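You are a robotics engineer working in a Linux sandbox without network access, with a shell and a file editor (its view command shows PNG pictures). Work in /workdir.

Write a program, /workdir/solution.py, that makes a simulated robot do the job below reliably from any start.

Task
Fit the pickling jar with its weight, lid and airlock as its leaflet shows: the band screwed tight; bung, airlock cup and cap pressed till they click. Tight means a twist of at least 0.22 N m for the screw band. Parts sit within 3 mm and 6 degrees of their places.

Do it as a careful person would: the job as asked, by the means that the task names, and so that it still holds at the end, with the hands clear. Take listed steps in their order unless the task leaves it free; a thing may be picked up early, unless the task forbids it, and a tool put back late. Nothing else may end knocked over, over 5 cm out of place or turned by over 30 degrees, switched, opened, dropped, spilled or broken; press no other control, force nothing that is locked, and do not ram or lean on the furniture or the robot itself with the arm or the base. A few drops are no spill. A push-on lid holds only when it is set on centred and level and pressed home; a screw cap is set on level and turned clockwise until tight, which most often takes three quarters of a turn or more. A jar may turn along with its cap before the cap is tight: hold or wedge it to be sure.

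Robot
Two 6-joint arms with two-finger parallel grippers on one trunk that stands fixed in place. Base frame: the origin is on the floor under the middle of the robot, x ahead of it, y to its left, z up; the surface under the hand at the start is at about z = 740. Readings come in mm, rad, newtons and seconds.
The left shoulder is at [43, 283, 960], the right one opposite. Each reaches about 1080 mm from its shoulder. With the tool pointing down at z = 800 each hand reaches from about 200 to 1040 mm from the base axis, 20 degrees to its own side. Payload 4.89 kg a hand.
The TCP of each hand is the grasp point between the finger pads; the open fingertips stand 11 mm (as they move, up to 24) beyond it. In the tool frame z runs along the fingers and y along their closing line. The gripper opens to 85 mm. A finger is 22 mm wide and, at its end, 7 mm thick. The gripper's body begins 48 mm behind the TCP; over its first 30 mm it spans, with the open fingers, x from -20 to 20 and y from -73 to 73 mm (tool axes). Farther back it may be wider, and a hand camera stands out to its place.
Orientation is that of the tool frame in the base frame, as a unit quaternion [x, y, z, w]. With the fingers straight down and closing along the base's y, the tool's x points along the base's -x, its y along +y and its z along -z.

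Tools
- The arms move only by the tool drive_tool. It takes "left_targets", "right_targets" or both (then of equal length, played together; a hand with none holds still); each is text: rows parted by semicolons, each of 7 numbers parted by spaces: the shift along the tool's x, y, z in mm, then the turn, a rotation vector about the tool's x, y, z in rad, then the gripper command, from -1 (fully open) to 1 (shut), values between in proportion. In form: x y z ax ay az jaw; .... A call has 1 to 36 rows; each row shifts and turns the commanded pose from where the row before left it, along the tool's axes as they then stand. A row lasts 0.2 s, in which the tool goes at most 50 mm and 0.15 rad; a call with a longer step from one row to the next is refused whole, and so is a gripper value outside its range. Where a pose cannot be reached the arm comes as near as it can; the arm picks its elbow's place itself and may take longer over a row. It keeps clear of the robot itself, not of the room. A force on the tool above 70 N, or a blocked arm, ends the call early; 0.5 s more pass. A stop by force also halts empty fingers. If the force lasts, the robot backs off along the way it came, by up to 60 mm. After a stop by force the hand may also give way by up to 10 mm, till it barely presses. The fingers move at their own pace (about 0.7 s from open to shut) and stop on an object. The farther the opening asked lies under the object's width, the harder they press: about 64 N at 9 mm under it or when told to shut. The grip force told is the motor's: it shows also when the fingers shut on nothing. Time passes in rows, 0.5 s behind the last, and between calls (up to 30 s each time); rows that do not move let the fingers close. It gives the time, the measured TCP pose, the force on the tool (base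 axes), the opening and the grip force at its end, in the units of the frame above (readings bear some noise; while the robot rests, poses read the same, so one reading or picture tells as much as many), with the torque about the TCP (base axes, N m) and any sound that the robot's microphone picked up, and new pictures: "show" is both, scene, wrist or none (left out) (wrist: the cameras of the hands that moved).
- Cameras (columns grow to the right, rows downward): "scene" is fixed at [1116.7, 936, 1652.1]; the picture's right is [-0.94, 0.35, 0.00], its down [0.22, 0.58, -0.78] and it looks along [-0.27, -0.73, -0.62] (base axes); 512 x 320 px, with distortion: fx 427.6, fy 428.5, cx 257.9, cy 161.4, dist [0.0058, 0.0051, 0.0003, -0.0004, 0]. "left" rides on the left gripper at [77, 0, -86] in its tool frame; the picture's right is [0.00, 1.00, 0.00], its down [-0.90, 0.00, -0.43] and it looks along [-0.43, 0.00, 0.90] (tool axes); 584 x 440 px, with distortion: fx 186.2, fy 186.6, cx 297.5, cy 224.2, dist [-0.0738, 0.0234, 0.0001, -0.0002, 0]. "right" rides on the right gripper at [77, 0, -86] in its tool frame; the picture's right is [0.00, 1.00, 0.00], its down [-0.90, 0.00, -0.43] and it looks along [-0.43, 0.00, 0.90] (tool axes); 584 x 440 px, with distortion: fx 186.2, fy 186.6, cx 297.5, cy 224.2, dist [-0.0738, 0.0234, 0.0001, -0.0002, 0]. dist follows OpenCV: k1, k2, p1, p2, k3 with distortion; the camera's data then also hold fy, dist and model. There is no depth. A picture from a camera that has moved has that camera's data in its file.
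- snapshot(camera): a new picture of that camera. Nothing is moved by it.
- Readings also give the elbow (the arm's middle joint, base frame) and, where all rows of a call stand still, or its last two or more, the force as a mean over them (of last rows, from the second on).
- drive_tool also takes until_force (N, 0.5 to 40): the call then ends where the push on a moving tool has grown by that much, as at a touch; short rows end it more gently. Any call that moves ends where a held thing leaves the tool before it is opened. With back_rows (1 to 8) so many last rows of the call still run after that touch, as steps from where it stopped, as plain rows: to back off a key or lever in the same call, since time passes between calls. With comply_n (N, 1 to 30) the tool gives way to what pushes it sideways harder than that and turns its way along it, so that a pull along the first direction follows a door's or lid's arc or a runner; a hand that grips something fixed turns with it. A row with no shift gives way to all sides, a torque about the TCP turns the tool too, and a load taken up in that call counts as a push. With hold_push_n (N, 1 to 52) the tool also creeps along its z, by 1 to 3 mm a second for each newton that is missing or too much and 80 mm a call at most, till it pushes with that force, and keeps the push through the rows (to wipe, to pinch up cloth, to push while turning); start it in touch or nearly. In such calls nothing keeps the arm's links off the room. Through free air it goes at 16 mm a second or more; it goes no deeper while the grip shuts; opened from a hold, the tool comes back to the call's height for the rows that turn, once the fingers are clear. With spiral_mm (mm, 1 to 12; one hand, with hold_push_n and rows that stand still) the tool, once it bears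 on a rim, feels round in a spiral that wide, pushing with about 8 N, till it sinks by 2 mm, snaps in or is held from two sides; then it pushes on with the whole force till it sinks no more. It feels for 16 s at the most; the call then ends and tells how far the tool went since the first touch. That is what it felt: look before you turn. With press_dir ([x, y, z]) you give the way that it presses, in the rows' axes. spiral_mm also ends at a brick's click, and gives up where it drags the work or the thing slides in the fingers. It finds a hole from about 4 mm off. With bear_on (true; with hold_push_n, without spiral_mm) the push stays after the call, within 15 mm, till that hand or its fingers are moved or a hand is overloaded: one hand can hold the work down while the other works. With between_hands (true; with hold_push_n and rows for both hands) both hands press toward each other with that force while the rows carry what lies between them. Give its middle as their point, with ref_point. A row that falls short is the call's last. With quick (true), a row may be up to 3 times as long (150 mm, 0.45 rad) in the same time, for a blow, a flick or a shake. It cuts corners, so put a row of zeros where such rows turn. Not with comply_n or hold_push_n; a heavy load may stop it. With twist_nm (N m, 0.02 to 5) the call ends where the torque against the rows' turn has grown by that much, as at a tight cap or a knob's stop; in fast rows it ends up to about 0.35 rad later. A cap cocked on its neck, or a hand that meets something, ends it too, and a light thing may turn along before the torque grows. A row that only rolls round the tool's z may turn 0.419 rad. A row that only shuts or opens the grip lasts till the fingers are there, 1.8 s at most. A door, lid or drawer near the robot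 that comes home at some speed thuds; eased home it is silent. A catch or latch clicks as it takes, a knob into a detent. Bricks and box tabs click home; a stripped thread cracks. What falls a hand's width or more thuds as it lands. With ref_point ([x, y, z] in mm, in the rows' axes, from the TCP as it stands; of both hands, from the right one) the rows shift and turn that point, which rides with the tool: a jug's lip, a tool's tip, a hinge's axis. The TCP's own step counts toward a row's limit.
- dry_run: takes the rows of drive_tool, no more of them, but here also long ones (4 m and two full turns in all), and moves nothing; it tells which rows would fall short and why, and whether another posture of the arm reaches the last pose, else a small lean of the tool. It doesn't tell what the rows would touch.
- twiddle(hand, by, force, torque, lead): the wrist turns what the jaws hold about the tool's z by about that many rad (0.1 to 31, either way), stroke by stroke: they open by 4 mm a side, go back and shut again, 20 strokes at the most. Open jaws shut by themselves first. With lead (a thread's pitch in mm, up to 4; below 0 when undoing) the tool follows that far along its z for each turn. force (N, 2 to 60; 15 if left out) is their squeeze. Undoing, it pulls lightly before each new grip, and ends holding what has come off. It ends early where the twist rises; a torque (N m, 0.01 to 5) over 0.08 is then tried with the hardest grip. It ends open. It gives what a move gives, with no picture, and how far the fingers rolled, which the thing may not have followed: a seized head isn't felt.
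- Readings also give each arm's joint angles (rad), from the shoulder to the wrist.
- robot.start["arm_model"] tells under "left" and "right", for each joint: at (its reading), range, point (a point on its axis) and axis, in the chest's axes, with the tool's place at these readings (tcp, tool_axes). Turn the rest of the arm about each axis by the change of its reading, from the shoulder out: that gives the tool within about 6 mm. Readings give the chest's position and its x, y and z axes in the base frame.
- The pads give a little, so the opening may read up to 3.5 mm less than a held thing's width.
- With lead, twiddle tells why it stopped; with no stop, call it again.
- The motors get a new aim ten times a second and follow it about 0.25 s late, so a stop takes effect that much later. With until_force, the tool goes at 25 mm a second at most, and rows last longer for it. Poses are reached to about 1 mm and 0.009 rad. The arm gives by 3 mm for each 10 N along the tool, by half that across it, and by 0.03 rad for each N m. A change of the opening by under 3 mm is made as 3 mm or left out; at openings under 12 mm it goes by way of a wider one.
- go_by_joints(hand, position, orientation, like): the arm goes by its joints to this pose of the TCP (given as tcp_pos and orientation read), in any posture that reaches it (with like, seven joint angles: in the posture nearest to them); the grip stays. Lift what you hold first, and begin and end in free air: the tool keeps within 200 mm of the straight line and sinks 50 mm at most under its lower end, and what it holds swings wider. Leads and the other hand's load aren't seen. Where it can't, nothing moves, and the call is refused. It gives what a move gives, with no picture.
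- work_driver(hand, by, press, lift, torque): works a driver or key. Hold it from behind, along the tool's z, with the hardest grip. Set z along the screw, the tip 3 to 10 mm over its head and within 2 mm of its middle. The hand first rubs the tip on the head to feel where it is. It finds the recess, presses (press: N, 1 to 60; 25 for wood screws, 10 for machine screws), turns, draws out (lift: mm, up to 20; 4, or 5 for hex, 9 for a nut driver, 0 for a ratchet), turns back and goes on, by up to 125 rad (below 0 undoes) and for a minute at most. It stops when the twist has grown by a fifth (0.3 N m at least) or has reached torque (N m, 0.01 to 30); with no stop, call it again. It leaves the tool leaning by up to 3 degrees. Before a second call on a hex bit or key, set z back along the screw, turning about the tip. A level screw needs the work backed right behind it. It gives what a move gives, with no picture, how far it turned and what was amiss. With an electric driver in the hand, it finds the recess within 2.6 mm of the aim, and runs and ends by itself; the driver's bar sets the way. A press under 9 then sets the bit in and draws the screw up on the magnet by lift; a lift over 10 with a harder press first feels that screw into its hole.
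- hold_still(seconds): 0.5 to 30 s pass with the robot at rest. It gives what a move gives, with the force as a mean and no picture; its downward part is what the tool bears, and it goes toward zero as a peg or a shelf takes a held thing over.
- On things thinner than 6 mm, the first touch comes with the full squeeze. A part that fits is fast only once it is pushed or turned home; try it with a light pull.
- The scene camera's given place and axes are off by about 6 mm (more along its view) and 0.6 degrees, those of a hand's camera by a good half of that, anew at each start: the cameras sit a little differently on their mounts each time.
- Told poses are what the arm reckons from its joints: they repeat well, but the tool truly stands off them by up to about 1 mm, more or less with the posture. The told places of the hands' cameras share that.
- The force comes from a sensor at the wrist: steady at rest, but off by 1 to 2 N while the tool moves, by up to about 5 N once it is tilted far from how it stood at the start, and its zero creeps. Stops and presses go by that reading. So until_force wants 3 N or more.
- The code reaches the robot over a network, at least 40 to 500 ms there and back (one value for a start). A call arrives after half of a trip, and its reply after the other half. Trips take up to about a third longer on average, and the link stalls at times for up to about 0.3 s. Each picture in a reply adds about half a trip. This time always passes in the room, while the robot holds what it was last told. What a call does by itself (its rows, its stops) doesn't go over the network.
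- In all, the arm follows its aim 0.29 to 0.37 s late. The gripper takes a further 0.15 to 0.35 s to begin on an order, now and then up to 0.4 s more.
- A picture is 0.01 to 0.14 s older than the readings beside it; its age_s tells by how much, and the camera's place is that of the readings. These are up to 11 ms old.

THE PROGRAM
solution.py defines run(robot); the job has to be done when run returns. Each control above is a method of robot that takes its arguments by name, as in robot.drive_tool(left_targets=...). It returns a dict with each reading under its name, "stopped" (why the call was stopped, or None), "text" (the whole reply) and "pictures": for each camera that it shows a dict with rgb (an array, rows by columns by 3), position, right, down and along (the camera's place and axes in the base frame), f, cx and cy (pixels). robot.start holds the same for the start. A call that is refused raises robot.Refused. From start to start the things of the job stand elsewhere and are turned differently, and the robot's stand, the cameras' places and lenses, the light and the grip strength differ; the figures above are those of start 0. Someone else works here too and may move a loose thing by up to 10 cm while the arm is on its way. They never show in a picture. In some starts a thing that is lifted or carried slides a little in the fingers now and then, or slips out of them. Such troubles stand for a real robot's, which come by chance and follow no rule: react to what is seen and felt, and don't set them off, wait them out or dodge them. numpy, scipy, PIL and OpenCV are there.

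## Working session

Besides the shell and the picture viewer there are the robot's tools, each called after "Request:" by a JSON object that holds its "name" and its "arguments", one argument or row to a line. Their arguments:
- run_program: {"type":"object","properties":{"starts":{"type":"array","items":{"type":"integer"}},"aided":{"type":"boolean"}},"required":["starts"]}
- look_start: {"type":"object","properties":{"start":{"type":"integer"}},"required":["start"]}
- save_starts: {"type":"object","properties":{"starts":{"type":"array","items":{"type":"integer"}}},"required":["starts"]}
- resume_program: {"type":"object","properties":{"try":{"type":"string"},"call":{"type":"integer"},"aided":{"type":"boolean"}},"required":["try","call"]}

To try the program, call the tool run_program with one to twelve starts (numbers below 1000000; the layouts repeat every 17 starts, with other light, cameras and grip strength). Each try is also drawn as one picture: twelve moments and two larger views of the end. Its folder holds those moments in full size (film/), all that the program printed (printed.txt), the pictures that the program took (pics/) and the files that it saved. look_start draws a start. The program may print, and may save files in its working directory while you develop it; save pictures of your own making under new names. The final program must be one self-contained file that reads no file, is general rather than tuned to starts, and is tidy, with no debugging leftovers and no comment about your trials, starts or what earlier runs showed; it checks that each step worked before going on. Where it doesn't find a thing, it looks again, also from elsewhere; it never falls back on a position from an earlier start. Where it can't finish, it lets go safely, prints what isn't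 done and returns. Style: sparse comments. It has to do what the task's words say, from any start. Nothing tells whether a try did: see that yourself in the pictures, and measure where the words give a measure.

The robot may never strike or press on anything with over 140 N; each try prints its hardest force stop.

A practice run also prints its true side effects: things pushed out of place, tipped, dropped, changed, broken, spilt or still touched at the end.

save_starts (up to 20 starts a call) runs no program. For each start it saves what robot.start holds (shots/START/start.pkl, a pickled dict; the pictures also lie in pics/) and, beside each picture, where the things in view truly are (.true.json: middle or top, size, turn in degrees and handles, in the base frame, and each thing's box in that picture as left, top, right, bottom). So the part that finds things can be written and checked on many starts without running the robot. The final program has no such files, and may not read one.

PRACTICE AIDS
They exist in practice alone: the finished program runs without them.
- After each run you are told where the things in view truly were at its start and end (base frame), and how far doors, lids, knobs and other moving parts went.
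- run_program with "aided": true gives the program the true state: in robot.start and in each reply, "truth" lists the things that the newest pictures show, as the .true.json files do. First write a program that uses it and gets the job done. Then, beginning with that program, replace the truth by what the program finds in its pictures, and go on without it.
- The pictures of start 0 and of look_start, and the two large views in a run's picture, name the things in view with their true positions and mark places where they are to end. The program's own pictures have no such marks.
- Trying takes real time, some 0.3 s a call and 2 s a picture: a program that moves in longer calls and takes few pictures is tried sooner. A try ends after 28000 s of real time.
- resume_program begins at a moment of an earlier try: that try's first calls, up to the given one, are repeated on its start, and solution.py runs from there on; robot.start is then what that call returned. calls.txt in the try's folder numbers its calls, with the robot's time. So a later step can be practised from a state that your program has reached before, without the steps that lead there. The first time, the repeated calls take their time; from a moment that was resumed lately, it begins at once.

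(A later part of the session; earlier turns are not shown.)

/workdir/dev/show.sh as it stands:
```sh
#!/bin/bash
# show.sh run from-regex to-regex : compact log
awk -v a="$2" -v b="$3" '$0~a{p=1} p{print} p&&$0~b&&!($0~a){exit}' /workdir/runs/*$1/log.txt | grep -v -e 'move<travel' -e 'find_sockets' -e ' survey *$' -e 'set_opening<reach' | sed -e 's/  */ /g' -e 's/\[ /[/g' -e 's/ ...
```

Request:
{"name": "run_program", "arguments": {
  "starts": [408,409,410,411,412,413,416,417,418,421,423,424],
  "aided": true
}}

```text
start 408: the program ran to its end; ended at 761 s after 454 calls; force stops 0; side effects: none; picture: runs/019_start408/film.png
truly, at the start (base frame, mm): pickling jar middle [833.0, -32.0, 807.0], turned 142.0 degrees; pickle follower middle [839.0, -184.0, 766.0], turned -67.0 degrees; stone weight middle [732.0, -358.0, 753.0], turned 22.0 degrees; pickling lid middle [757.0, -179.0, 756.0], turned 157.0 degrees; airlock bell middle [828.0, 128.0, 766.0], turned -126.0 degrees; screw band middle [867.0, -277.0, 754.0], turned 0.0 degrees; rubber bung middle [905.0, 110.0, 756.0], turned 129.0 degrees; airlock cup middle [745.0, 214.0, 763.0], turned -10.0 degrees; airlock cap middle [991.0, 229.0, 746.0], turned -130.0 degrees; pickling leaflet middle [585.0, 43.0, 873.0], turned 96.0 degrees; jar lid tray middle [820.0, -230.0, 746.0], turned 90.0 degrees; airlock tray middle [820.0, 170.0, 751.0], turned 90.0 degrees
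truly, at the end (base frame, mm): pickling jar middle [835.0, -31.0, 807.0], turned 141.0 degrees; stone weight middle [834.0, -30.0, 849.0], turned 37.0 degrees; pickling lid middle [834.0, -30.0, 879.0], turned 164.0 degrees; airlock bell middle [835.0, -30.0, 925.0], turned 115.0 degrees; screw band middle [835.0, -31.0, 872.0], turned -77.0 degrees; rubber bung middle [834.0, -30.0, 890.0], turned 118.0 degrees; airlock cup middle [834.0, -30.0, 916.0], turned 118.0 degrees; airlock cap middle [834.0, -30.0, 948.0], turned -140.0 degrees; green t-shirt middle [741.0, -512.0, 772.0], its own corners (two of the hem, then the upper outer ends) [[745.0, -591.0, 741.0], [737.0, -519.0, 741.0], [839.0, -463.0, 741.0], [664.0, -567.0, 741.0]], the middle of its top edge [763.0, -428.0, 745.0], 21% lying open
The jar is fitted. END 454

start 409: the program ran to its end; ended at 710 s after 434 calls; force stops 0; side effects: none; picture: runs/019_start409/film.png
truly, at the start (base frame, mm): pickling jar middle [682.0, -64.0, 807.0], turned -108.0 degrees; pickle follower middle [788.0, -213.0, 766.0], turned -56.0 degrees; stone weight middle [677.0, -352.0, 759.0], turned -142.0 degrees; pickling lid middle [673.0, -233.0, 756.0], turned 90.0 degrees; airlock bell middle [641.0, 76.0, 766.0], turned -152.0 degrees; screw band middle [767.0, -327.0, 754.0], turned 0.0 degrees; rubber bung middle [706.0, 97.0, 756.0], turned 132.0 degrees; airlock cup middle [715.0, 183.0, 763.0], turned 57.0 degrees; airlock cap middle [869.0, 173.0, 746.0], turned 13.0 degrees; jar lid tray middle [720.0, -280.0, 746.0], turned 90.0 degrees; pickling leaflet middle [475.0, -79.0, 873.0], turned 94.0 degrees; green t-shirt middle [641.0, -562.0, 772.0], its own corners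 (two of the hem, then the upper outer ends) [[645.0, -641.0, 741.0], [637.0, -569.0, 741.0], [739.0, -513.0, 741.0], [564.0, -617.0, 741.0]], the middle of its top edge [663.0, -478.0, 745.0], 21% lying open; airlock tray middle [720.0, 120.0, 751.0], turned 90.0 degrees
truly, at the end (base frame, mm): pickling jar middle [683.0, -62.0, 807.0], turned -114.0 degrees; pickle follower middle [683.0, -62.0, 852.0], turned -54.0 degrees; stone weight middle [684.0, -62.0, 849.0], turned -114.0 degrees; pickling lid middle [683.0, -62.0, 879.0], turned 95.0 degrees; airlock bell middle [683.0, -61.0, 925.0], turned -161.0 degrees; screw band middle [683.0, -62.0, 872.0], turned -80.0 degrees; rubber bung middle [683.0, -61.0, 890.0], turned 122.0 degrees; airlock cup middle [683.0, -61.0, 916.0], turned -41.0 degrees; airlock cap middle [683.0, -61.0, 948.0], turned -7.0 degrees; green t-shirt middle [641.0, -562.0, 772.0], its own corners (two of the hem, then the upper outer ends) [[645.0, -641.0, 741.0], [637.0, -569.0, 741.0], [739.0, -513.0, 741.0], [564.0, -617.0, 741.0]], the middle of its top edge [663.0, -478.0, 745.0], 21% lying open
The jar is fitted. END 434

start 410: the program ran to its end; ended at 881 s after 480 calls; force stops 0; side effects: none; picture: runs/019_start410/film.png
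truly, at the start (base frame, mm): pickling jar middle [606.0, -75.0, 807.0], turned 173.0 degrees; pickle follower middle [693.0, -214.0, 766.0], turned 23.0 degrees; stone weight middle [685.0, -428.0, 753.0], turned -109.0 degrees; pickling lid middle [623.0, -233.0, 756.0], turned 90.0 degrees; airlock bell middle [592.0, 115.0, 766.0], turned -47.0 degrees; screw band middle [717.0, -327.0, 754.0], turned 0.0 degrees; rubber bung middle [658.0, 87.0, 756.0], turned -88.0 degrees; airlock cup middle [635.0, 179.0, 763.0], turned -1.0 degrees; airlock cap middle [754.0, 250.0, 746.0], turned 171.0 degrees; pickling leaflet middle [414.0, -51.0, 873.0], turned 87.0 degrees; airlock tray middle [658.0, 105.0, 751.0], turned 96.0 degrees; jar lid tray middle [670.0, -280.0, 746.0], turned 90.0 degrees; green t-shirt middle [591.0, -562.0, 772.0], its own corners (two of the hem, then the upper outer ends) [[595.0, -641.0, 741.0], [587.0, -569.0, 741.0], [689.0, -513.0, 741.0], [514.0, -617.0, 741.0]], the middle of its top edge [613.0, -478.0, 745.0], 21% lying open
truly, at the end (base frame, mm): pickling jar middle [608.0, -73.0, 807.0], turned 168.0 degrees; pickle follower middle [609.0, -73.0, 852.0], turned 29.0 degrees; stone weight middle [609.0, -72.0, 849.0], turned -71.0 degrees; pickling lid middle [608.0, -73.0, 879.0], turned 105.0 degrees; airlock bell middle [608.0, -72.0, 925.0], turned -56.0 degrees; screw band middle [608.0, -73.0, 872.0], turned -79.0 degrees; rubber bung middle [608.0, -73.0, 890.0], turned -96.0 degrees; airlock cup middle [608.0, -73.0, 916.0], turned 49.0 degrees; airlock cap middle [608.0, -73.0, 948.0], turned 141.0 degrees; green t-shirt middle [591.0, -562.0, 772.0], its own corners (two of the hem, then the upper outer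 ends) [[595.0, -641.0, 741.0], [587.0, -569.0, 741.0], [689.0, -513.0, 741.0], [514.0, -617.0, 741.0]], the middle of its top edge [613.0, -478.0, 745.0], 21% lying open; jar lid tray middle [670.0, -280.0, 746.0], turned 90.0 degrees
The jar is fitted. END 480

start 411: the program ran to its end; ended at 693 s after 475 calls; force stops 0; side effects: none; picture: runs/019_start411/film.png
truly, at the start (base frame, mm): pickling jar middle [726.0, 82.0, 807.0], turned 121.0 degrees; pickle follower middle [767.0, -83.0, 766.0], turned 90.0 degrees; stone weight middle [680.0, -275.0, 753.0], turned 160.0 degrees; pickling lid middle [673.0, -83.0, 756.0], turned 90.0 degrees; airlock bell middle [766.0, 262.0, 766.0], turned -22.0 degrees; screw band middle [767.0, -177.0, 754.0], turned 0.0 degrees; rubber bung middle [715.0, 235.0, 756.0], turned -178.0 degrees; airlock cup middle [592.0, 481.0, 757.0], turned -77.0 degrees; airlock cap middle [775.0, 342.0, 752.0], turned 83.0 degrees; pickling leaflet middle [483.0, 10.0, 873.0], turned 89.0 degrees; jar lid tray middle [720.0, -130.0, 746.0], turned 90.0 degrees; airlock tray middle [720.0, 270.0, 751.0], turned 90.0 degrees; green t-shirt middle [641.0, -412.0, 772.0], its own corners (two of the hem, then the upper outer ends) [[645.0, -491.0, 741.0], [637.0, -419.0, 741.0], [739.0, -363.0, 741.0], [564.0, -467.0, 741.0]], the middle of its top edge [663.0, -328.0, 745.0], 21% lying open
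truly, at the end (base frame, mm): pickling jar middle [729.0, 82.0, 807.0], turned 113.0 degrees; stone weight middle [728.0, 80.0, 849.0], turned 173.0 degrees; pickling lid middle [729.0, 82.0, 879.0], turned 88.0 degrees; airlock bell middle [730.0, 81.0, 925.0], turned -31.0 degrees; screw band middle [729.0, 82.0, 872.0], turned -83.0 degrees; rubber bung middle [729.0, 82.0, 890.0], turned 173.0 degrees; airlock cup middle [729.0, 82.0, 916.0], turned 44.0 degrees; airlock cap middle [729.0, 82.0, 948.0], turned 63.0 degrees; green t-shirt middle [641.0, -412.0, 772.0], its own corners (two of the hem, then the upper outer ends) [[645.0, -491.0, 741.0], [637.0, -419.0, 741.0], [739.0, -363.0, 741.0], [564.0, -467.0, 741.0]], the middle of its top edge [663.0, -328.0, 745.0], 21% lying open
The jar is fitted. END 475

start 412: the program ran to its end; ended at 686 s after 456 calls; force stops 0; side effects: none; picture: runs/019_start412/film.png
truly, at the start (base frame, mm): pickling jar middle [747.0, -3.0, 807.0], turned -1.0 degrees; pickle follower middle [881.0, -123.0, 766.0], turned -149.0 degrees; stone weight middle [791.0, -254.0, 759.0], turned 110.0 degrees; pickling lid middle [773.0, -133.0, 756.0], turned 90.0 degrees; airlock bell middle [828.0, 263.0, 766.0], turned 130.0 degrees; screw band middle [867.0, -227.0, 754.0], turned 0.0 degrees; rubber bung middle [784.0, 217.0, 756.0], turned -159.0 degrees; airlock cup middle [966.0, 166.0, 757.0], turned -6.0 degrees; airlock cap middle [923.0, 360.0, 746.0], turned -117.0 degrees; pickling leaflet middle [576.0, 19.0, 873.0], turned 94.0 degrees; airlock tray middle [825.0, 212.0, 751.0], turned 89.0 degrees; jar lid tray middle [820.0, -180.0, 746.0], turned 90.0 degrees
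truly, at the end (base frame, mm): pickling jar middle [749.0, -4.0, 807.0], turned -6.0 degrees; stone weight middle [750.0, -6.0, 849.0], turned 126.0 degrees; pickling lid middle [749.0, -5.0, 879.0], turned 95.0 degrees; airlock bell middle [750.0, -3.0, 925.0], turned 114.0 degrees; screw band middle [749.0, -4.0, 872.0], turned -80.0 degrees; rubber bung middle [749.0, -5.0, 890.0], turned -173.0 degrees; airlock cup middle [749.0, -5.0, 916.0], turned 173.0 degrees; airlock cap middle [749.0, -5.0, 948.0], turned -147.0 degrees; green t-shirt middle [741.0, -462.0, 772.0], its own corners (two of the hem, then the upper outer ends) [[745.0, -541.0, 741.0], [737.0, -469.0, 741.0], [839.0, -413.0, 741.0], [664.0, -517.0, 741.0]], the middle of its top edge [763.0, -378.0, 745.0], 21% lying open
The jar is fitted. END 456

start 413: the program ran to its end; ended at 967 s after 511 calls; force stops 0; side effects: none; picture: runs/019_start413/film.png
truly, at the start (base frame, mm): pickling jar middle [619.0, -12.0, 807.0], turned -116.0 degrees; pickle follower middle [739.0, -166.0, 766.0], turned 165.0 degrees; stone weight middle [633.0, -373.0, 753.0], turned 66.0 degrees; pickling lid middle [637.0, -181.0, 756.0], turned 99.0 degrees; airlock bell middle [644.0, 132.0, 766.0], turned 33.0 degrees; screw band middle [717.0, -277.0, 754.0], turned 0.0 degrees; rubber bung middle [689.0, 118.0, 756.0], turned -99.0 degrees; airlock cup middle [621.0, 203.0, 779.0], turned 0.0 degrees; airlock cap middle [749.0, 318.0, 746.0], turned -178.0 degrees; airlock tray middle [670.0, 170.0, 751.0], turned 90.0 degrees; pickling leaflet middle [407.0, -111.0, 873.0], turned 91.0 degrees; jar lid tray middle [670.0, -230.0, 746.0], turned 90.0 degrees; green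 t-shirt middle [591.0, -512.0, 772.0], its own corners (two of the hem, then the upper outer ends) [[595.0, -591.0, 741.0], [587.0, -519.0, 741.0], [689.0, -463.0, 741.0], [514.0, -567.0, 741.0]], the middle of its top edge [613.0, -428.0, 745.0], 21% lying open
truly, at the end (base frame, mm): pickling jar middle [620.0, -12.0, 807.0], turned -123.0 degrees; pickle follower middle [620.0, -11.0, 852.0], turned 177.0 degrees; stone weight middle [621.0, -11.0, 849.0], turned 96.0 degrees; pickling lid middle [620.0, -12.0, 879.0], turned 101.0 degrees; airlock bell middle [621.0, -12.0, 925.0], turned 23.0 degrees; screw band middle [620.0, -12.0, 872.0], turned -81.0 degrees; rubber bung middle [620.0, -11.0, 890.0], turned -124.0 degrees; airlock cup middle [620.0, -12.0, 916.0], turned 142.0 degrees; airlock cap middle [620.0, -12.0, 948.0], turned 152.0 degrees; green t-shirt middle [591.0, -512.0, 772.0], its own corners (two of the hem, then the upper outer ends) [[595.0, -591.0, 741.0], [587.0, -519.0, 741.0], [689.0, -463.0, 741.0], [514.0, -567.0, 741.0]], the middle of its top edge [613.0, -428.0, 745.0], 21% lying open
the cup is not where it was. | The jar is fitted. END 511

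start 416: the program ran to its end; ended at 737 s after 479 calls; force stops 0; side effects: none; picture: runs/019_start416/film.png
truly, at the start (base frame, mm): pickling jar middle [731.0, 8.0, 807.0], turned 36.0 degrees; pickle follower middle [817.0, -133.0, 766.0], turned 90.0 degrees; stone weight middle [742.0, -207.0, 759.0], turned -174.0 degrees; pickling lid middle [723.0, -133.0, 756.0], turned 90.0 degrees; airlock bell middle [783.0, 294.0, 766.0], turned 161.0 degrees; screw band middle [750.0, -322.0, 748.0], turned -7.0 degrees; rubber bung middle [812.0, 111.0, 751.0], turned -147.0 degrees; airlock cup middle [706.0, 206.0, 763.0], turned -20.0 degrees; airlock cap middle [805.0, 383.0, 746.0], turned 30.0 degrees; pickling leaflet middle [524.0, 5.0, 873.0], turned 89.0 degrees; jar lid tray middle [770.0, -180.0, 746.0], turned 90.0 degrees; green t-shirt middle [691.0, -462.0, 772.0], its own corners (two of the hem, then the upper outer ends) [[695.0, -541.0, 741.0], [687.0, -469.0, 741.0], [789.0, -413.0, 741.0], [614.0, -517.0, 741.0]], the middle of its top edge [713.0, -378.0, 745.0], 21% lying open; airlock tray middle [770.0, 220.0, 751.0], turned 90.0 degrees
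truly, at the end (base frame, mm): pickling jar middle [736.0, 6.0, 807.0], turned 24.0 degrees; stone weight middle [736.0, 6.0, 849.0], turned -173.0 degrees; pickling lid middle [737.0, 6.0, 879.0], turned 86.0 degrees; airlock bell middle [735.0, 7.0, 925.0], turned 146.0 degrees; screw band middle [736.0, 6.0, 872.0], turned -86.0 degrees; rubber bung middle [736.0, 6.0, 890.0], turned -157.0 degrees; airlock cup middle [736.0, 6.0, 916.0], turned 79.0 degrees; airlock cap middle [736.0, 6.0, 948.0], turned 0.0 degrees; green t-shirt middle [691.0, -462.0, 772.0], its own corners (two of the hem, then the upper outer ends) [[695.0, -541.0, 741.0], [687.0, -469.0, 741.0], [789.0, -413.0, 741.0], [614.0, -517.0, 741.0]], the middle of its top edge [713.0, -378.0, 745.0], 21% lying open
the cup has shifted in the fingers. | The jar is fitted. END 479

start 417: the program ran to its end; ended at 871 s after 558 calls; force stops 0; side effects: none; picture: runs/019_start417/film.png
truly, at the start (base frame, mm): pickling jar middle [830.0, 107.0, 807.0], turned 180.0 degrees; pickle follower middle [867.0, -83.0, 766.0], turned 90.0 degrees; stone weight middle [774.0, -271.0, 753.0], turned -136.0 degrees; pickling lid middle [773.0, -83.0, 756.0], turned 90.0 degrees; airlock bell middle [841.0, 227.0, 766.0], turned -108.0 degrees; screw band middle [800.0, -168.0, 754.0], turned -55.0 degrees; rubber bung middle [907.0, 252.0, 756.0], turned -80.0 degrees; airlock cup middle [679.0, 240.0, 757.0], turned -179.0 degrees; airlock cap middle [865.0, 429.0, 746.0], turned 35.0 degrees; jar lid tray middle [820.0, -130.0, 746.0], turned 90.0 degrees; pickling leaflet middle [570.0, 159.0, 873.0], turned 91.0 degrees; green t-shirt middle [741.0, -412.0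, 772.0], its own corners (two of the hem, then the upper outer ends) [[745.0, -491.0, 741.0], [737.0, -419.0, 741.0], [839.0, -363.0, 741.0], [664.0, -467.0, 741.0]], the middle of its top edge [763.0, -328.0, 745.0], 21% lying open; airlock tray middle [820.0, 270.0, 751.0], turned 90.0 degrees
truly, at the end (base frame, mm): pickling jar middle [832.0, 107.0, 807.0], turned 176.0 degrees; stone weight middle [833.0, 105.0, 849.0], turned 151.0 degrees; pickling lid middle [832.0, 108.0, 879.0], turned 94.0 degrees; airlock bell middle [831.0, 109.0, 925.0], turned -118.0 degrees; screw band middle [832.0, 107.0, 872.0], turned -5.0 degrees; rubber bung middle [832.0, 109.0, 890.0], turned -88.0 degrees; airlock cup middle [832.0, 109.0, 916.0], turned 126.0 degrees; airlock cap middle [832.0, 109.0, 948.0], turned 15.0 degrees; green t-shirt middle [741.0, -412.0, 772.0], its own corners (two of the hem, then the upper outer ends) [[745.0, -491.0, 741.0], [737.0, -419.0, 741.0], [839.0, -363.0, 741.0], [664.0, -467.0, 741.0]], the middle of its top edge [763.0, -328.0, 745.0], 21% lying open
The jar is fitted. END 558

start 418: the program ran to its end; ended at 853 s after 472 calls; force stops 0; side effects: none; picture: runs/019_start418/film.png
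truly, at the start (base frame, mm): pickling jar middle [762.0, -29.0, 807.0], turned 154.0 degrees; pickle follower middle [798.0, -183.0, 766.0], turned -61.0 degrees; stone weight middle [733.0, -292.0, 759.0], turned 175.0 degrees; pickling lid middle [723.0, -183.0, 756.0], turned 90.0 degrees; airlock bell middle [738.0, 182.0, 766.0], turned -98.0 degrees; screw band middle [817.0, -277.0, 754.0], turned 0.0 degrees; rubber bung middle [690.0, 220.0, 756.0], turned 36.0 degrees; airlock cup middle [895.0, 166.0, 757.0], turned -4.0 degrees; airlock cap middle [810.0, 203.0, 752.0], turned -34.0 degrees; pickling leaflet middle [534.0, 17.0, 873.0], turned 90.0 degrees; jar lid tray middle [770.0, -230.0, 746.0], turned 90.0 degrees; green t-shirt middle [691.0, -512.0, 772.0], its own corners (two of the hem, then the upper outer ends) [[695.0, -591.0, 741.0], [687.0, -519.0, 741.0], [789.0, -463.0, 741.0], [614.0, -567.0, 741.0]], the middle of its top edge [713.0, -428.0, 745.0], 21% lying open; airlock tray middle [770.0, 185.0, 751.0], turned 89.0 degrees
truly, at the end (base frame, mm): pickling jar middle [767.0, -28.0, 807.0], turned 143.0 degrees; stone weight middle [766.0, -28.0, 849.0], turned -174.0 degrees; pickling lid middle [767.0, -28.0, 879.0], turned 88.0 degrees; airlock bell middle [767.0, -28.0, 925.0], turned -121.0 degrees; screw band middle [767.0, -28.0, 872.0], turned -86.0 degrees; rubber bung middle [767.0, -28.0, 890.0], turned 13.0 degrees; airlock cup middle [767.0, -28.0, 916.0], turned 102.0 degrees; airlock cap middle [767.0, -28.0, 948.0], turned -54.0 degrees; green t-shirt middle [691.0, -512.0, 772.0], its own corners (two of the hem, then the upper outer ends) [[695.0, -591.0, 741.0], [687.0, -519.0, 741.0], [789.0, -463.0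, 741.0], [614.0, -567.0, 741.0]], the middle of its top edge [713.0, -428.0, 745.0], 21% lying open
The jar is fitted. END 472

start 421: the program ran to its end; ended at 768 s after 498 calls; force stops 0; side effects: none; picture: runs/019_start421/film.png
truly, at the start (base frame, mm): pickling jar middle [742.0, -3.0, 807.0], turned -179.0 degrees; pickle follower middle [794.0, -109.0, 766.0], turned -13.0 degrees; stone weight middle [662.0, -313.0, 753.0], turned 126.0 degrees; pickling lid middle [723.0, -133.0, 756.0], turned 90.0 degrees; airlock bell middle [733.0, 188.0, 766.0], turned -145.0 degrees; screw band middle [817.0, -227.0, 754.0], turned 0.0 degrees; rubber bung middle [726.0, 235.0, 756.0], turned -97.0 degrees; airlock cup middle [700.0, 287.0, 763.0], turned 118.0 degrees; airlock cap middle [824.0, 373.0, 746.0], turned -97.0 degrees; jar lid tray middle [770.0, -180.0, 746.0], turned 90.0 degrees; green t-shirt middle [691.0, -462.0, 772.0], its own corners (two of the hem, then the upper outer ends) [[695.0, -541.0, 741.0], [687.0, -469.0, 741.0], [789.0, -413.0, 741.0], [614.0, -517.0, 741.0]], the middle of its top edge [713.0, -378.0, 745.0], 21% lying open; pickling leaflet middle [513.0, 24.0, 873.0], turned 90.0 degrees; airlock tray middle [770.0, 220.0, 751.0], turned 90.0 degrees
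truly, at the end (base frame, mm): pickling jar middle [743.0, -3.0, 807.0], turned 179.0 degrees; stone weight middle [743.0, -4.0, 849.0], turned 142.0 degrees; pickling lid middle [743.0, -3.0, 879.0], turned 95.0 degrees; airlock bell middle [743.0, -3.0, 925.0], turned -156.0 degrees; screw band middle [743.0, -3.0, 872.0], turned -78.0 degrees; rubber bung middle [743.0, -3.0, 890.0], turned -112.0 degrees; airlock cup middle [743.0, -3.0, 916.0], turned -115.0 degrees; airlock cap middle [743.0, -3.0, 948.0], turned -127.0 degrees; green t-shirt middle [691.0, -462.0, 772.0], its own corners (two of the hem, then the upper outer ends) [[695.0, -541.0, 741.0], [687.0, -469.0, 741.0], [789.0, -413.0, 741.0], [614.0, -517.0, 741.0]], the middle of its top edge [713.0, -378.0, 745.0], 21% lying open
The jar is fitted. END 498

start 423: the program ran to its end; ended at 1296 s after 630 calls; force stops 0; side effects: none; picture: runs/019_start423/film.png
truly, at the start (base frame, mm): pickling jar middle [684.0, 64.0, 807.0], turned -164.0 degrees; pickle follower middle [767.0, -83.0, 766.0], turned 90.0 degrees; stone weight middle [629.0, -275.0, 753.0], turned -30.0 degrees; pickling lid middle [673.0, -83.0, 756.0], turned 90.0 degrees; airlock bell middle [699.0, 236.0, 766.0], turned 44.0 degrees; screw band middle [658.0, -179.0, 754.0], turned 17.0 degrees; rubber bung middle [767.0, 223.0, 756.0], turned 0.0 degrees; airlock cup middle [682.0, 288.0, 763.0], turned -153.0 degrees; airlock cap middle [759.0, 286.0, 752.0], turned 52.0 degrees; pickling leaflet middle [486.0, 88.0, 873.0], turned 89.0 degrees; airlock tray middle [720.0, 270.0, 751.0], turned 90.0 degrees; jar lid tray middle [720.0, -130.0, 746.0], turned 90.0 degrees; green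 t-shirt middle [641.0, -412.0, 772.0], its own corners (two of the hem, then the upper outer ends) [[645.0, -491.0, 741.0], [637.0, -419.0, 741.0], [739.0, -363.0, 741.0], [564.0, -467.0, 741.0]], the middle of its top edge [663.0, -328.0, 745.0], 21% lying open
truly, at the end (base frame, mm): pickling jar middle [683.0, 67.0, 807.0], turned -168.0 degrees; pickle follower middle [683.0, 66.0, 852.0], turned 95.0 degrees; stone weight middle [683.0, 64.0, 849.0], turned 2.0 degrees; pickling lid middle [683.0, 67.0, 879.0], turned 103.0 degrees; airlock bell middle [699.0, 236.0, 766.0], turned 44.0 degrees; screw band middle [683.0, 67.0, 872.0], turned -79.0 degrees; rubber bung middle [683.0, 67.0, 890.0], turned -17.0 degrees; airlock cup middle [705.0, -113.0, 763.0], turned -133.0 degrees; airlock cap middle [759.0, 286.0, 752.0], turned 52.0 degrees; green t-shirt middle [641.0, -412.0, 772.0], its own corners (two of the hem, then the upper outer ends) [[645.0, -491.0, 741.0], [637.0, -419.0, 741.0], [739.0, -363.0, 741.0], [564.0, -467.0, 741.0]], the middle of its top edge [663.0, -328.0, 745.0], 21% lying open
the lid is not where it was. | the cup has shifted in the fingers. | the cup has shifted in the fingers. | the cup has shifted in the fingers. | the cup has shifted in the fingers. | the cup has shifted in the fingers. | the cup has shifted in the fingers. | the cup has shifted in the fingers. | Stopped: the cup could not be fitted. Not fitted: cup, bell, cap. END 630

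start 424: the program ran to its end; ended at 898 s after 588 calls; force stops 0; side effects: none; picture: runs/019_start424/film.png
truly, at the start (base frame, mm): pickling jar middle [715.0, -100.0, 807.0], turned 49.0 degrees; pickle follower middle [767.0, -233.0, 766.0], turned 90.0 degrees; stone weight middle [656.0, -294.0, 759.0], turned 91.0 degrees; pickling lid middle [673.0, -233.0, 756.0], turned 90.0 degrees; airlock bell middle [707.0, 104.0, 766.0], turned 76.0 degrees; screw band middle [767.0, -327.0, 754.0], turned 0.0 degrees; rubber bung middle [793.0, 31.0, 756.0], turned -175.0 degrees; airlock cup middle [639.0, 72.0, 763.0], turned -36.0 degrees; airlock cap middle [826.0, 254.0, 746.0], turned 75.0 degrees; jar lid tray middle [720.0, -280.0, 746.0], turned 90.0 degrees; green t-shirt middle [641.0, -562.0, 772.0], its own corners (two of the hem, then the upper outer ends) [[645.0, -641.0, 741.0], [637.0, -569.0, 741.0], [739.0, -513.0, 741.0], [564.0, -617.0, 741.0]], the middle of its top edge [663.0, -478.0, 745.0], 21% lying open; airlock tray middle [712.0, 111.0, 751.0], turned 86.0 degrees; pickling leaflet middle [479.0, -75.0, 873.0], turned 87.0 degrees
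truly, at the end (base frame, mm): pickling jar middle [718.0, -98.0, 807.0], turned 44.0 degrees; stone weight middle [717.0, -97.0, 849.0], turned 103.0 degrees; pickling lid middle [719.0, -98.0, 879.0], turned 91.0 degrees; airlock bell middle [720.0, -98.0, 925.0], turned 67.0 degrees; screw band middle [718.0, -98.0, 872.0], turned -83.0 degrees; rubber bung middle [719.0, -98.0, 890.0], turned 177.0 degrees; airlock cup middle [719.0, -98.0, 916.0], turned -42.0 degrees; airlock cap middle [719.0, -98.0, 948.0], turned 43.0 degrees; green t-shirt middle [641.0, -562.0, 772.0], its own corners (two of the hem, then the upper outer ends) [[645.0, -641.0, 741.0], [637.0, -569.0, 741.0], [739.0, -513.0, 741.0], [564.0, -617.0, 741.0]], the middle of its top edge [663.0, -478.0, 745.0], 21% lying open
the cup does not go in. | The jar is fitted. END 588
```

```bash
cd /workdir; dev/show.sh 019_start423 'FITTED bung' 'XXXX' | head -120
```

```text
FITTED bung 639.6
P96 c339 647.0 l inspect cup ([682.0, 288.0, 763.0], 90, [746.0, 780.0]) 
P97 c341 650.7 l inspect cup ([682.0, 288.0, 763.0], 90, [746.0, 780.0]) 
 M measure cup 0.65 [682. 287.8 762.6] tilt 90 ERR [0. -0.2 -0.4] 0
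 insp 2 cup [682. 287.8 763.] tilt 90 ERR [0. -0.2 0.] -0 mz -4.0
P98 c343 654.6 l inspect cup ([682.0, 288.0, 763.0], 90, [746.0, 780.0]) 
P99 c345 656.7 l inspect cup ([682.0, 288.0, 763.0], 90, [746.0, 780.0]) 
 M measure cup 0.66 [682.3 287.9 762.5] tilt 90 ERR [0.3 -0.1 -0.5] 0
 insp 2 cup [682.3 287.9 763.] tilt 90 ERR [0.3 -0.1 0.] -0 mz -4.0
P100 c348 672.4 l inspect cup ([682.0, 288.0, 763.0], 90, [746.0, 780.0]) 
P101 c350 674.5 l inspect cup ([682.0, 288.0, 763.0], 90, [746.0, 780.0]) 
 M measure cup 0.68 [682.5 288.2 761.9] tilt 90 ERR [0.5 0.2 -1.1] -0
 insp 2 cup [682.5 288.2 763.] tilt 90 ERR [0.5 0.2 0.] -0 mz -4.0
 c352 681.2 l grasp<pick<lay_clear [656.3 276.1 808.2] F [-0.2 -0.6 -0.5] T0.00 w18.4/0 
P102 c353 681.2 l approach cup ([682.0, 288.0, 763.0], 90, [746.0, 780.0]) 
 M confirm cup 0.39 [681.2 287. 763.] tilt 90 ERR [-0.8 -1. 0.] -0
 c354 685.0 l grasp<pick<lay_clear [656.4 276.3 782.9] F [-0.3 -0.3 -0.4] T0.00 w18.4/0 
 c355 686.2 l move<settle<grasp [656.3 276.1 782.] F [-0.4 -0.3 -0.5] T0.00 w18.4/0 
 c356 687.7 l set_opening<close_on<grasp [656.2 276.1 782.1] F [-0.1 -0.2 -0.5] T0.01 w7.9/61 
P103 c357 687.7 l held cup ([682.0, 288.0, 763.0], 90, [746.0, 780.0]) 
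 c358 690.2 l move<pick<lay_clear [656.2 275.6 827.] F [-0.3 -0.2 -1.1] T-0.01 w7.9/62 
 c360 698.0 l move<set_down<lay_clear [686.8 -97.4 795.8] F [0. 0.2 -1.1] T0.01 w7.9/61 
 c361 701.4 l shift<set_down<lay_clear [687.1 -97.2 782.2] F [0.1 -0.5 -0.3] T0.00 w7.9/61 STOP force 
 c362 703.2 l set_opening<release<set_down [687.1 -97.2 782.2] F [-0.2 -0.5 -0.4] T0.01 w10.1/0 
 c363 704.7 l set_opening<release<set_down [687.1 -97.2 782.2] F [-0.4 -0.5 -0.6] T0.01 w18.7/0 
 c364 707.3 l move<release<set_down [687. -97.5 872.2] F [-0.1 -0.2 -1.1] T-0.01 w18.7/0 
P104 c368 719.1 r inspect cup ([707.0, -117.0, 763.0], 90, [744.0, 782.0]) 
P105 c370 723.7 r inspect cup ([707.0, -117.0, 763.0], 90, [744.0, 782.0]) 
 M measure cup 0.62 [707.5 -116.7 762.3] tilt 91 ERR [0.5 0.3 -0.7] 1
 insp 2 cup [707.5 -116.7 763.] tilt 90 ERR [0.5 0.3 0.] -0 mz 3.2
 c372 730.9 r grasp<pick<fetch [729.6 -137.9 798.] F [0.1 2.3 2.] T0.18 w45.2/0 
P106 c373 730.9 r approach cup ([707.0, -117.0, 763.0], 90, [744.0, 782.0]) 
 M confirm cup 0.63 [706.6 -117.5 763.] tilt 90 ERR [-0.4 -0.5 0.] -0
 c374 735.0 r grasp<pick<fetch [728.7 -136.8 770.1] F [0.7 2.4 2.] T0.24 w45.2/0 
 c375 736.2 r move<settle<grasp [729.4 -137.8 769.5] F [1.3 2.3 1.8] T0.27 w45.2/0 
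 c376 737.4 r move<settle<grasp [728.4 -136.7 769.7] F [0.8 2.1 1.9] T0.22 w45.2/0 
 c377 738.5 r move<settle<grasp [729. -137.5 769.7] F [1.2 2.8 1.9] T0.31 w45.2/0 
 c378 740.1 r set_opening<close_on<grasp [728.8 -137.8 770.6] F [0.4 1.5 4.1] T0.30 w34.0/51 
P107 c379 740.1 r held cup ([707.0, -116.0, 763.0], 90, [745.0, 781.0]) 
 M confirm cup 0.77 [706.6 -116.2 763.] tilt 90 ERR [-0.4 -0.2 -0.] 0
 c380 742.6 r move<pick<fetch [729.1 -137.6 815.] F [1. 2.9 1.] T0.27 w34.0/50 
P108 c382 749.3 r inspect bung ([683.0, 67.0, 890.0], 0, [880.0, 901.0]) 
P109 c384 751.5 r inspect bung ([683.0, 67.0, 890.0], 0, [880.0, 901.0]) 
 M measure bung 0.82 [685. 65.9 890.4] tilt 0 ERR [2. -1.1 0.4] 0
 insp 2 bung [685. 65.9 890.4] tilt 0 ERR [2. -1.1 0.4] 0 mz 3.2
 c386 755.0 r move<set_on [679.1 70.1 976.7] F [-0.4 -0.1 2.1] T0.06 w34.0/50 
P110 c387 755.0 r over cup ([685.0, 65.0, 944.0], 0, [911.0, 978.0]) 
 held 0.00 0.25 [684.8 65.1 946.7] tilt 0 ERR [-0.2 0.1 2.7] 0
Trying again: the cup has shifted in the fingers.
 c389 764.0 r move<set_down<let_go [729.3 -137.5 784.1] F [0.7 3. 2.] T0.29 w34.0/50 
 c390 767.3 r shift<set_down<let_go [729.1 -137.6 770.6] F [1.2 1.9 2.1] T0.23 w34.0/50 STOP forc 
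 c391 769.1 r set_opening<release<set_down [729.1 -137.5 770.6] F [1.1 1.8 2.2] T0.21 w36.4/0 
 c392 770.6 r set_opening<release<set_down [729.1 -137.5 770.6] F [1.1 2. 2.3] T0.23 w45.5/0 
 c393 772.4 r move<release<set_down [728.9 -137.5 817.4] F [0.8 2.1 0.9] T0.19 w45.5/0 
P111 c396 777.4 r inspect cup ([706.0, -118.0, 763.0], 90, [743.0, 783.0]) 
P112 c398 782.0 r inspect cup ([706.0, -118.0, 763.0], 90, [743.0, 783.0]) 
 M measure cup 0.61 [705.7 -117.5 761.4] tilt 90 ERR [-0.3 0.5 -1.6] 0
 insp 2 cup [705.7 -117.5 763.] tilt 90 ERR [-0.3 0.5 0.] -0 mz 3.2
 c400 787.9 r grasp<pick<fetch [728.1 -138.1 798.1] F [1. 1.8 2.] T0.19 w45.5/0 
P113 c401 787.9 r approach cup ([706.0, -118.0, 763.0], 90, [743.0, 783.0]) 
 M confirm cup 0.59 [704.7 -118.7 763.] tilt 90 ERR [-1.3 -0.7 0.] -0
 c402 791.9 r grasp<pick<fetch [727.9 -136.7 770.1] F [1. 2.4 1.5] T0.26 w45.5/0 
 c403 793.0 r move<settle<grasp [727.7 -138.2 770.7] F [0.3 2.2 1.3] T0.20 w45.5/0 
 c404 794.2 r move<settle<grasp [727.1 -137.4 769.6] F [0.5 2.1 2.3] T0.18 w45.5/0 
 c405 795.3 r move<settle<grasp [727.3 -137.8 769.5] F [-0.6 3. 5.] T0.11 w45.5/0 
 c406 797.7 r set_opening<close_on<grasp [727.6 -138.1 770.4] F [-0.3 1.6 6.5] T0.17 w32.8/61 
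P114 c407 797.7 r held cup ([704.0, -117.0, 763.0], 91, [741.0, 784.0]) 
 M confirm cup 0.80 [704. -116.9 763.] tilt 90 ERR [-0. 0.1 0.] -1
 c408 800.0 r move<pick<fetch [727.5 -138.1 813.5] F [0.7 2.5 1.] T0.23 w32.8/61 
P115 c410 806.8 r inspect bung ([683.0, 67.0, 890.0], 0, [880.0, 901.0]) 
P116 c412 809.0 r inspect bung ([683.0, 67.0, 890.0], 0, [880.0, 901.0]) 
 M measure bung 0.84 [684.9 65.7 890.4] tilt 0 ERR [1.9 -1.3 0.4] 0
 insp 2 bung [684.9 65.7 890.4] tilt 0 ERR [1.9 -1.3 0.4] 0 mz 3.2
 c414 812.2 r move<set_on [680.2 70.4 976.5] F [-0.3 0.4 1.5] T0.02 w32.8/60 
P117 c415 812.2 r over cup ([686.0, 65.0, 944.0], 0, [911.0, 977.0]) 
 held 0.00 0.24 [686. 65.6 946.5] tilt 0 ERR [0. 0.6 2.5] 0
Trying again: the cup has shifted in the fingers.
 c417 821.2 r move<set_down<let_go [728. -138. 784.1] F [0.6 2.4 1.5] T0.21 w32.8/61 
 c418 824.6 r shift<set_down<let_go [728.2 -138. 770.6] F [0.4 2.9 2.4] T0.25 w32.8/61 STOP forc 
 c419 826.6 r set_opening<release<set_down [728.2 -138.1 770.6] F [0.6 2.4 1.6] T0.22 w36.7/0 
 c420 828.2 r set_opening<release<set_down [728.2 -138.1 770.6] F [0.5 2.5 1.9] T0.23 w44.8/0 
 c421 829.9 r move<release<set_down [727.3 -137.9 816.7] F [0.4 2.3 1.2] T0.18 w44.8/0 
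P118 c424 835.2 r inspect cup ([705.0, -115.0, 763.0], 90, [743.0, 783.0]) 
P119 c426 839.7 r inspect cup ([705.0, -115.0, 763.0], 90, [743.0, 783.0]) 
 M measure cup 0.62 [705.5 -115.4 762.1] tilt 89 ERR [0.5 -0.4 -0.9] -1
 insp 2 cup [705.5 -115.4 763.] tilt 90 ERR [0.5 -0.4 0.] -0 mz 3.2
 c428 845.8 r grasp<pick<fetch [727.4 -135.9 798.7] F [0.1 2.4 0.9] T0.17 w44.8/0 
P120 c429 845.8 r approach cup ([705.0, -115.0, 763.0], 90, [743.0, 783.0]) 
 M confirm cup 0.63 [704.7 -115.9 763.] tilt 90 ERR [-0.3 -0.9 0.] -0
 c430 849.8 r grasp<pick<fetch [727.5 -135.8 769.9] F [0.2 2.5 1.9] T0.20 w44.8/0 
 c431 851.0 r move<settle<grasp [727.5 -135.8 770.1] F [0.2 2.4 1.6] T0.21 w44.8/0 
 c432 852.7 r set_opening<close_on<grasp [728.2 -135.6 770.6] F [1.5 2.8 4.8] T0.26 w32.8/44 
P121 c433 852.7 r held cup ([706.0, -115.0, 763.0], 90, [742.0, 784.0]) 
 M confirm cup 0.76 [705.2 -115.1 763.] tilt 90 ERR [-0.8 -0.1 0.] -0
 c434 855.2 r move<pick<fetch [727.7 -135.9 814.8] F [0.5 1.7 1.2] T0.16 w32.8/44 
P122 c436 861.9 r inspect bung ([683.0, 67.0, 890.0], 0, [880.0, 901.0]) 
P123 c438 864.1 r inspect bung ([683.0, 67.0, 890.0], 0, [880.0, 901.0]) 
 M measure bung 0.83 [685.2 65.9 890.4] tilt 0 ERR [2.2 -1.1 0.4] 0
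 insp 2 bung [685.2 65.9 890.4] tilt 0 ERR [2.2 -1.1 0.4] 0 mz 3.2
 c440 867.6 r move<set_on [679.7 71.6 975.6] F [0.2 -0.2 1.1] T0.02 w32.8/44 
P124 c441 867.6 r over cup ([686.0, 66.0, 944.0], 0, [911.0, 978.0]) 
 held 0.00 0.15 [685.6 66.5 945.3] tilt 0 ERR [-0.4 0.5 1.3] 0
Trying again: the cup has shifted in the fingers.
 c443 876.6 r move<set_down<let_go [728.4 -136.1 785.2] F [0.5 2.2 1.1] T0.19 w32.8/44 
 c444 879.9 r shift<set_down<let_go [728.2 -136.3 770.8] F [0.8 2.5 3.5] T0.24 w32.8/44 STOP forc 
 c445 881.9 r set_opening<release<set_down [728.2 -136.3 770.9] F [0.9 2.4 2.7] T0.26 w36.7/0 
 c446 883.5 r set_opening<release<set_down [728.2 -136.3 770.8] F [0.9 2.6 2.7] T0.26 w44.8/0 
 c447 885.2 r move<release<set_down [728.2 -136.1 817.4] F [0.3 1.9 1.2] T0.18 w44.8/0 
 c449 891.3 l set_opening<survey<search [518.7 519.6 1088.9] F [-0.1 0. -0.5] T0.01 w84.8/0 
 c467 927.0 r set_opening<survey<search [519.4 -518. 1090.3] F [0.4 0.5 1.1] T0.00 w84.8/0 
 stock jar [682.8 66.1 807.5] tilt 0 ERR [-0.2 -0.9 0.5] 0
 stock follower [682.8 66.1 852.2] tilt 0 ERR [-0.2 0.1 0.2] 0
 stock weight [682.8 66.1 849.] tilt 0 ERR [-0.2 2.1 0.] 0
 stock lid [682.8 66.1 879.5] tilt 0 ERR [-0.2 -0.9 0.5] 0
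 stock band [682.8 66.1 872.] tilt 0 ERR [-0.2 -0.9 0.] 0
 stock bung [682.8 66.1 890.4] tilt 0 ERR [-0.2 -0.9 0.4] 0
 stock cup [705.1 -115.4 763.] tilt 90 ERR [-0.9 -0.4 0.] -0
 stock bell [699.1 235.6 766.2] tilt 0 ERR [0.1 -0.4 0.2] 0
 stock cap [759.4 285.5 752.4] tilt 0 ERR [0.4 -0.5 0.4] 0
P141 c486 984.2 r inspect cup ([706.0, -115.0, 763.0], 90, [743.0, 783.0]) 
```

```bash
cd /workdir; for r in runs/019_*; do echo -n "${r: -3} tries:"; awk '/^FITTED/{printf " %s=%d",substr($2,1,4),n; n=0} /shift<set_on/{n++}' $r/log.txt; echo -n "  T:"; grep 'tighten' $r/log.txt | grep -v bear | sed 's/.* T\([-0-9.]*\) .*/\1/' | tr '\n' ' '; echo; done;  for r in runs/019_*; do echo -n "${r: -3} "; grep '   held' $r/log.txt | awk '{printf "%s:%s/%s ",substr($4,1,1),$2,$3}' | sed 's/[a-z\[]*:0.00\///g' | cut -c1-230; echo; done
```

```text
408 tries: foll=1 weig=1 lid=2 band=1 bung=1 cup=1 bell=1 cap=1  T:0.29 0.38 
409 tries: foll=1 weig=1 lid=1 band=1 bung=1 cup=1 bell=1 cap=1  T:0.18 0.34 0.32 0.46 
410 tries: foll=1 weig=1 lid=1 band=2 bung=1 cup=3 bell=1 cap=1  T:0.25 0.08 0.19 0.35 
411 tries: foll=1 weig=1 lid=1 band=3 bung=1 cup=1 bell=1 cap=3  T:0.32 0.27 0.32 0.50 
412 tries: foll=1 weig=1 lid=1 band=1 bung=1 cup=1 bell=1 cap=1  T:0.21 0.30 0.35 0.25 0.26 0.46 
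413 tries: foll=1 weig=1 lid=1 band=1 bung=1 cup=2 bell=1 cap=1  T:0.31 0.19 0.29 0.44 
416 tries: foll=1 weig=1 lid=1 band=2 bung=1 cup=1 bell=1 cap=1  T:0.34 0.33 0.34 0.35 0.32 0.56 
417 tries: foll=1 weig=1 lid=1 band=2 bung=1 cup=3 bell=1 cap=8  T:0.32 0.20 0.36 
418 tries: foll=1 weig=1 lid=2 band=2 bung=1 cup=3 bell=1 cap=1  T:0.04 0.05 0.13 0.25 0.36 0.41 
421 tries: foll=1 weig=1 lid=1 band=1 bung=1 cup=1 bell=1 cap=3  T:0.28 0.38 
423 tries: foll=1 weig=1 lid=1 band=1 bung=1  T:0.36 0.34 0.35 0.44 
424 tries: foll=1 weig=1 lid=1 band=2 bung=1 cup=22 bell=1 cap=2  T:0.25 0.22 0.34 0.50 
408 0.84 0.89 0.73 0.74 0.70 0.84 [:-0.75/0.72 1.17 [:1.00/0.80 

409 0.87 0.84 0.72 0.58 0.94 0.98 1.00 0.73 

410 0.76 0.73 0.75 0.80 0.78 0.84 0.45 0.44 0.43 1.03 0.89 

411 0.83 0.75 0.90 0.68 0.74 0.76 [:-1.50/0.89 0.63 1.04 0.84 0.85 0.83 

412 0.91 0.88 0.76 0.76 0.93 0.54 1.01 0.88 

413 0.84 0.87 0.76 [:-1.75/0.79 1.16 [:-1.00/0.47 0.95 1.01 0.82 

416 0.83 0.86 0.90 0.83 0.87 [:1.75/0.99 [:-2.25/0.32 0.60 1.01 0.90 

417 0.84 0.73 0.88 0.87 0.90 0.92 0.86 0.92 0.90 1.08 0.87 0.87 0.89 0.85 0.88 0.88 0.87 0.86 

418 0.87 0.98 0.72 0.75 0.81 0.81 1.07 0.71 0.72 0.72 0.97 0.87 

421 0.91 0.81 0.81 0.80 1.00 0.96 1.07 0.72 0.70 0.71 

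423 0.84 0.73 0.71 0.75 0.81 0.25 0.24 0.15 [:11.75/0.30 [:12.00/0.22 0.21 0.22 

424 0.88 0.85 0.74 0.76 0.70 0.92 0.76 0.78 0.76 0.78 0.79 0.77 0.78 0.78 0.77 0.81 0.76 0.76 0.76 0.76 0.77 0.79 0.76 0.78 0.70 0.71 0.68 1.03 0.71 0.70 
```

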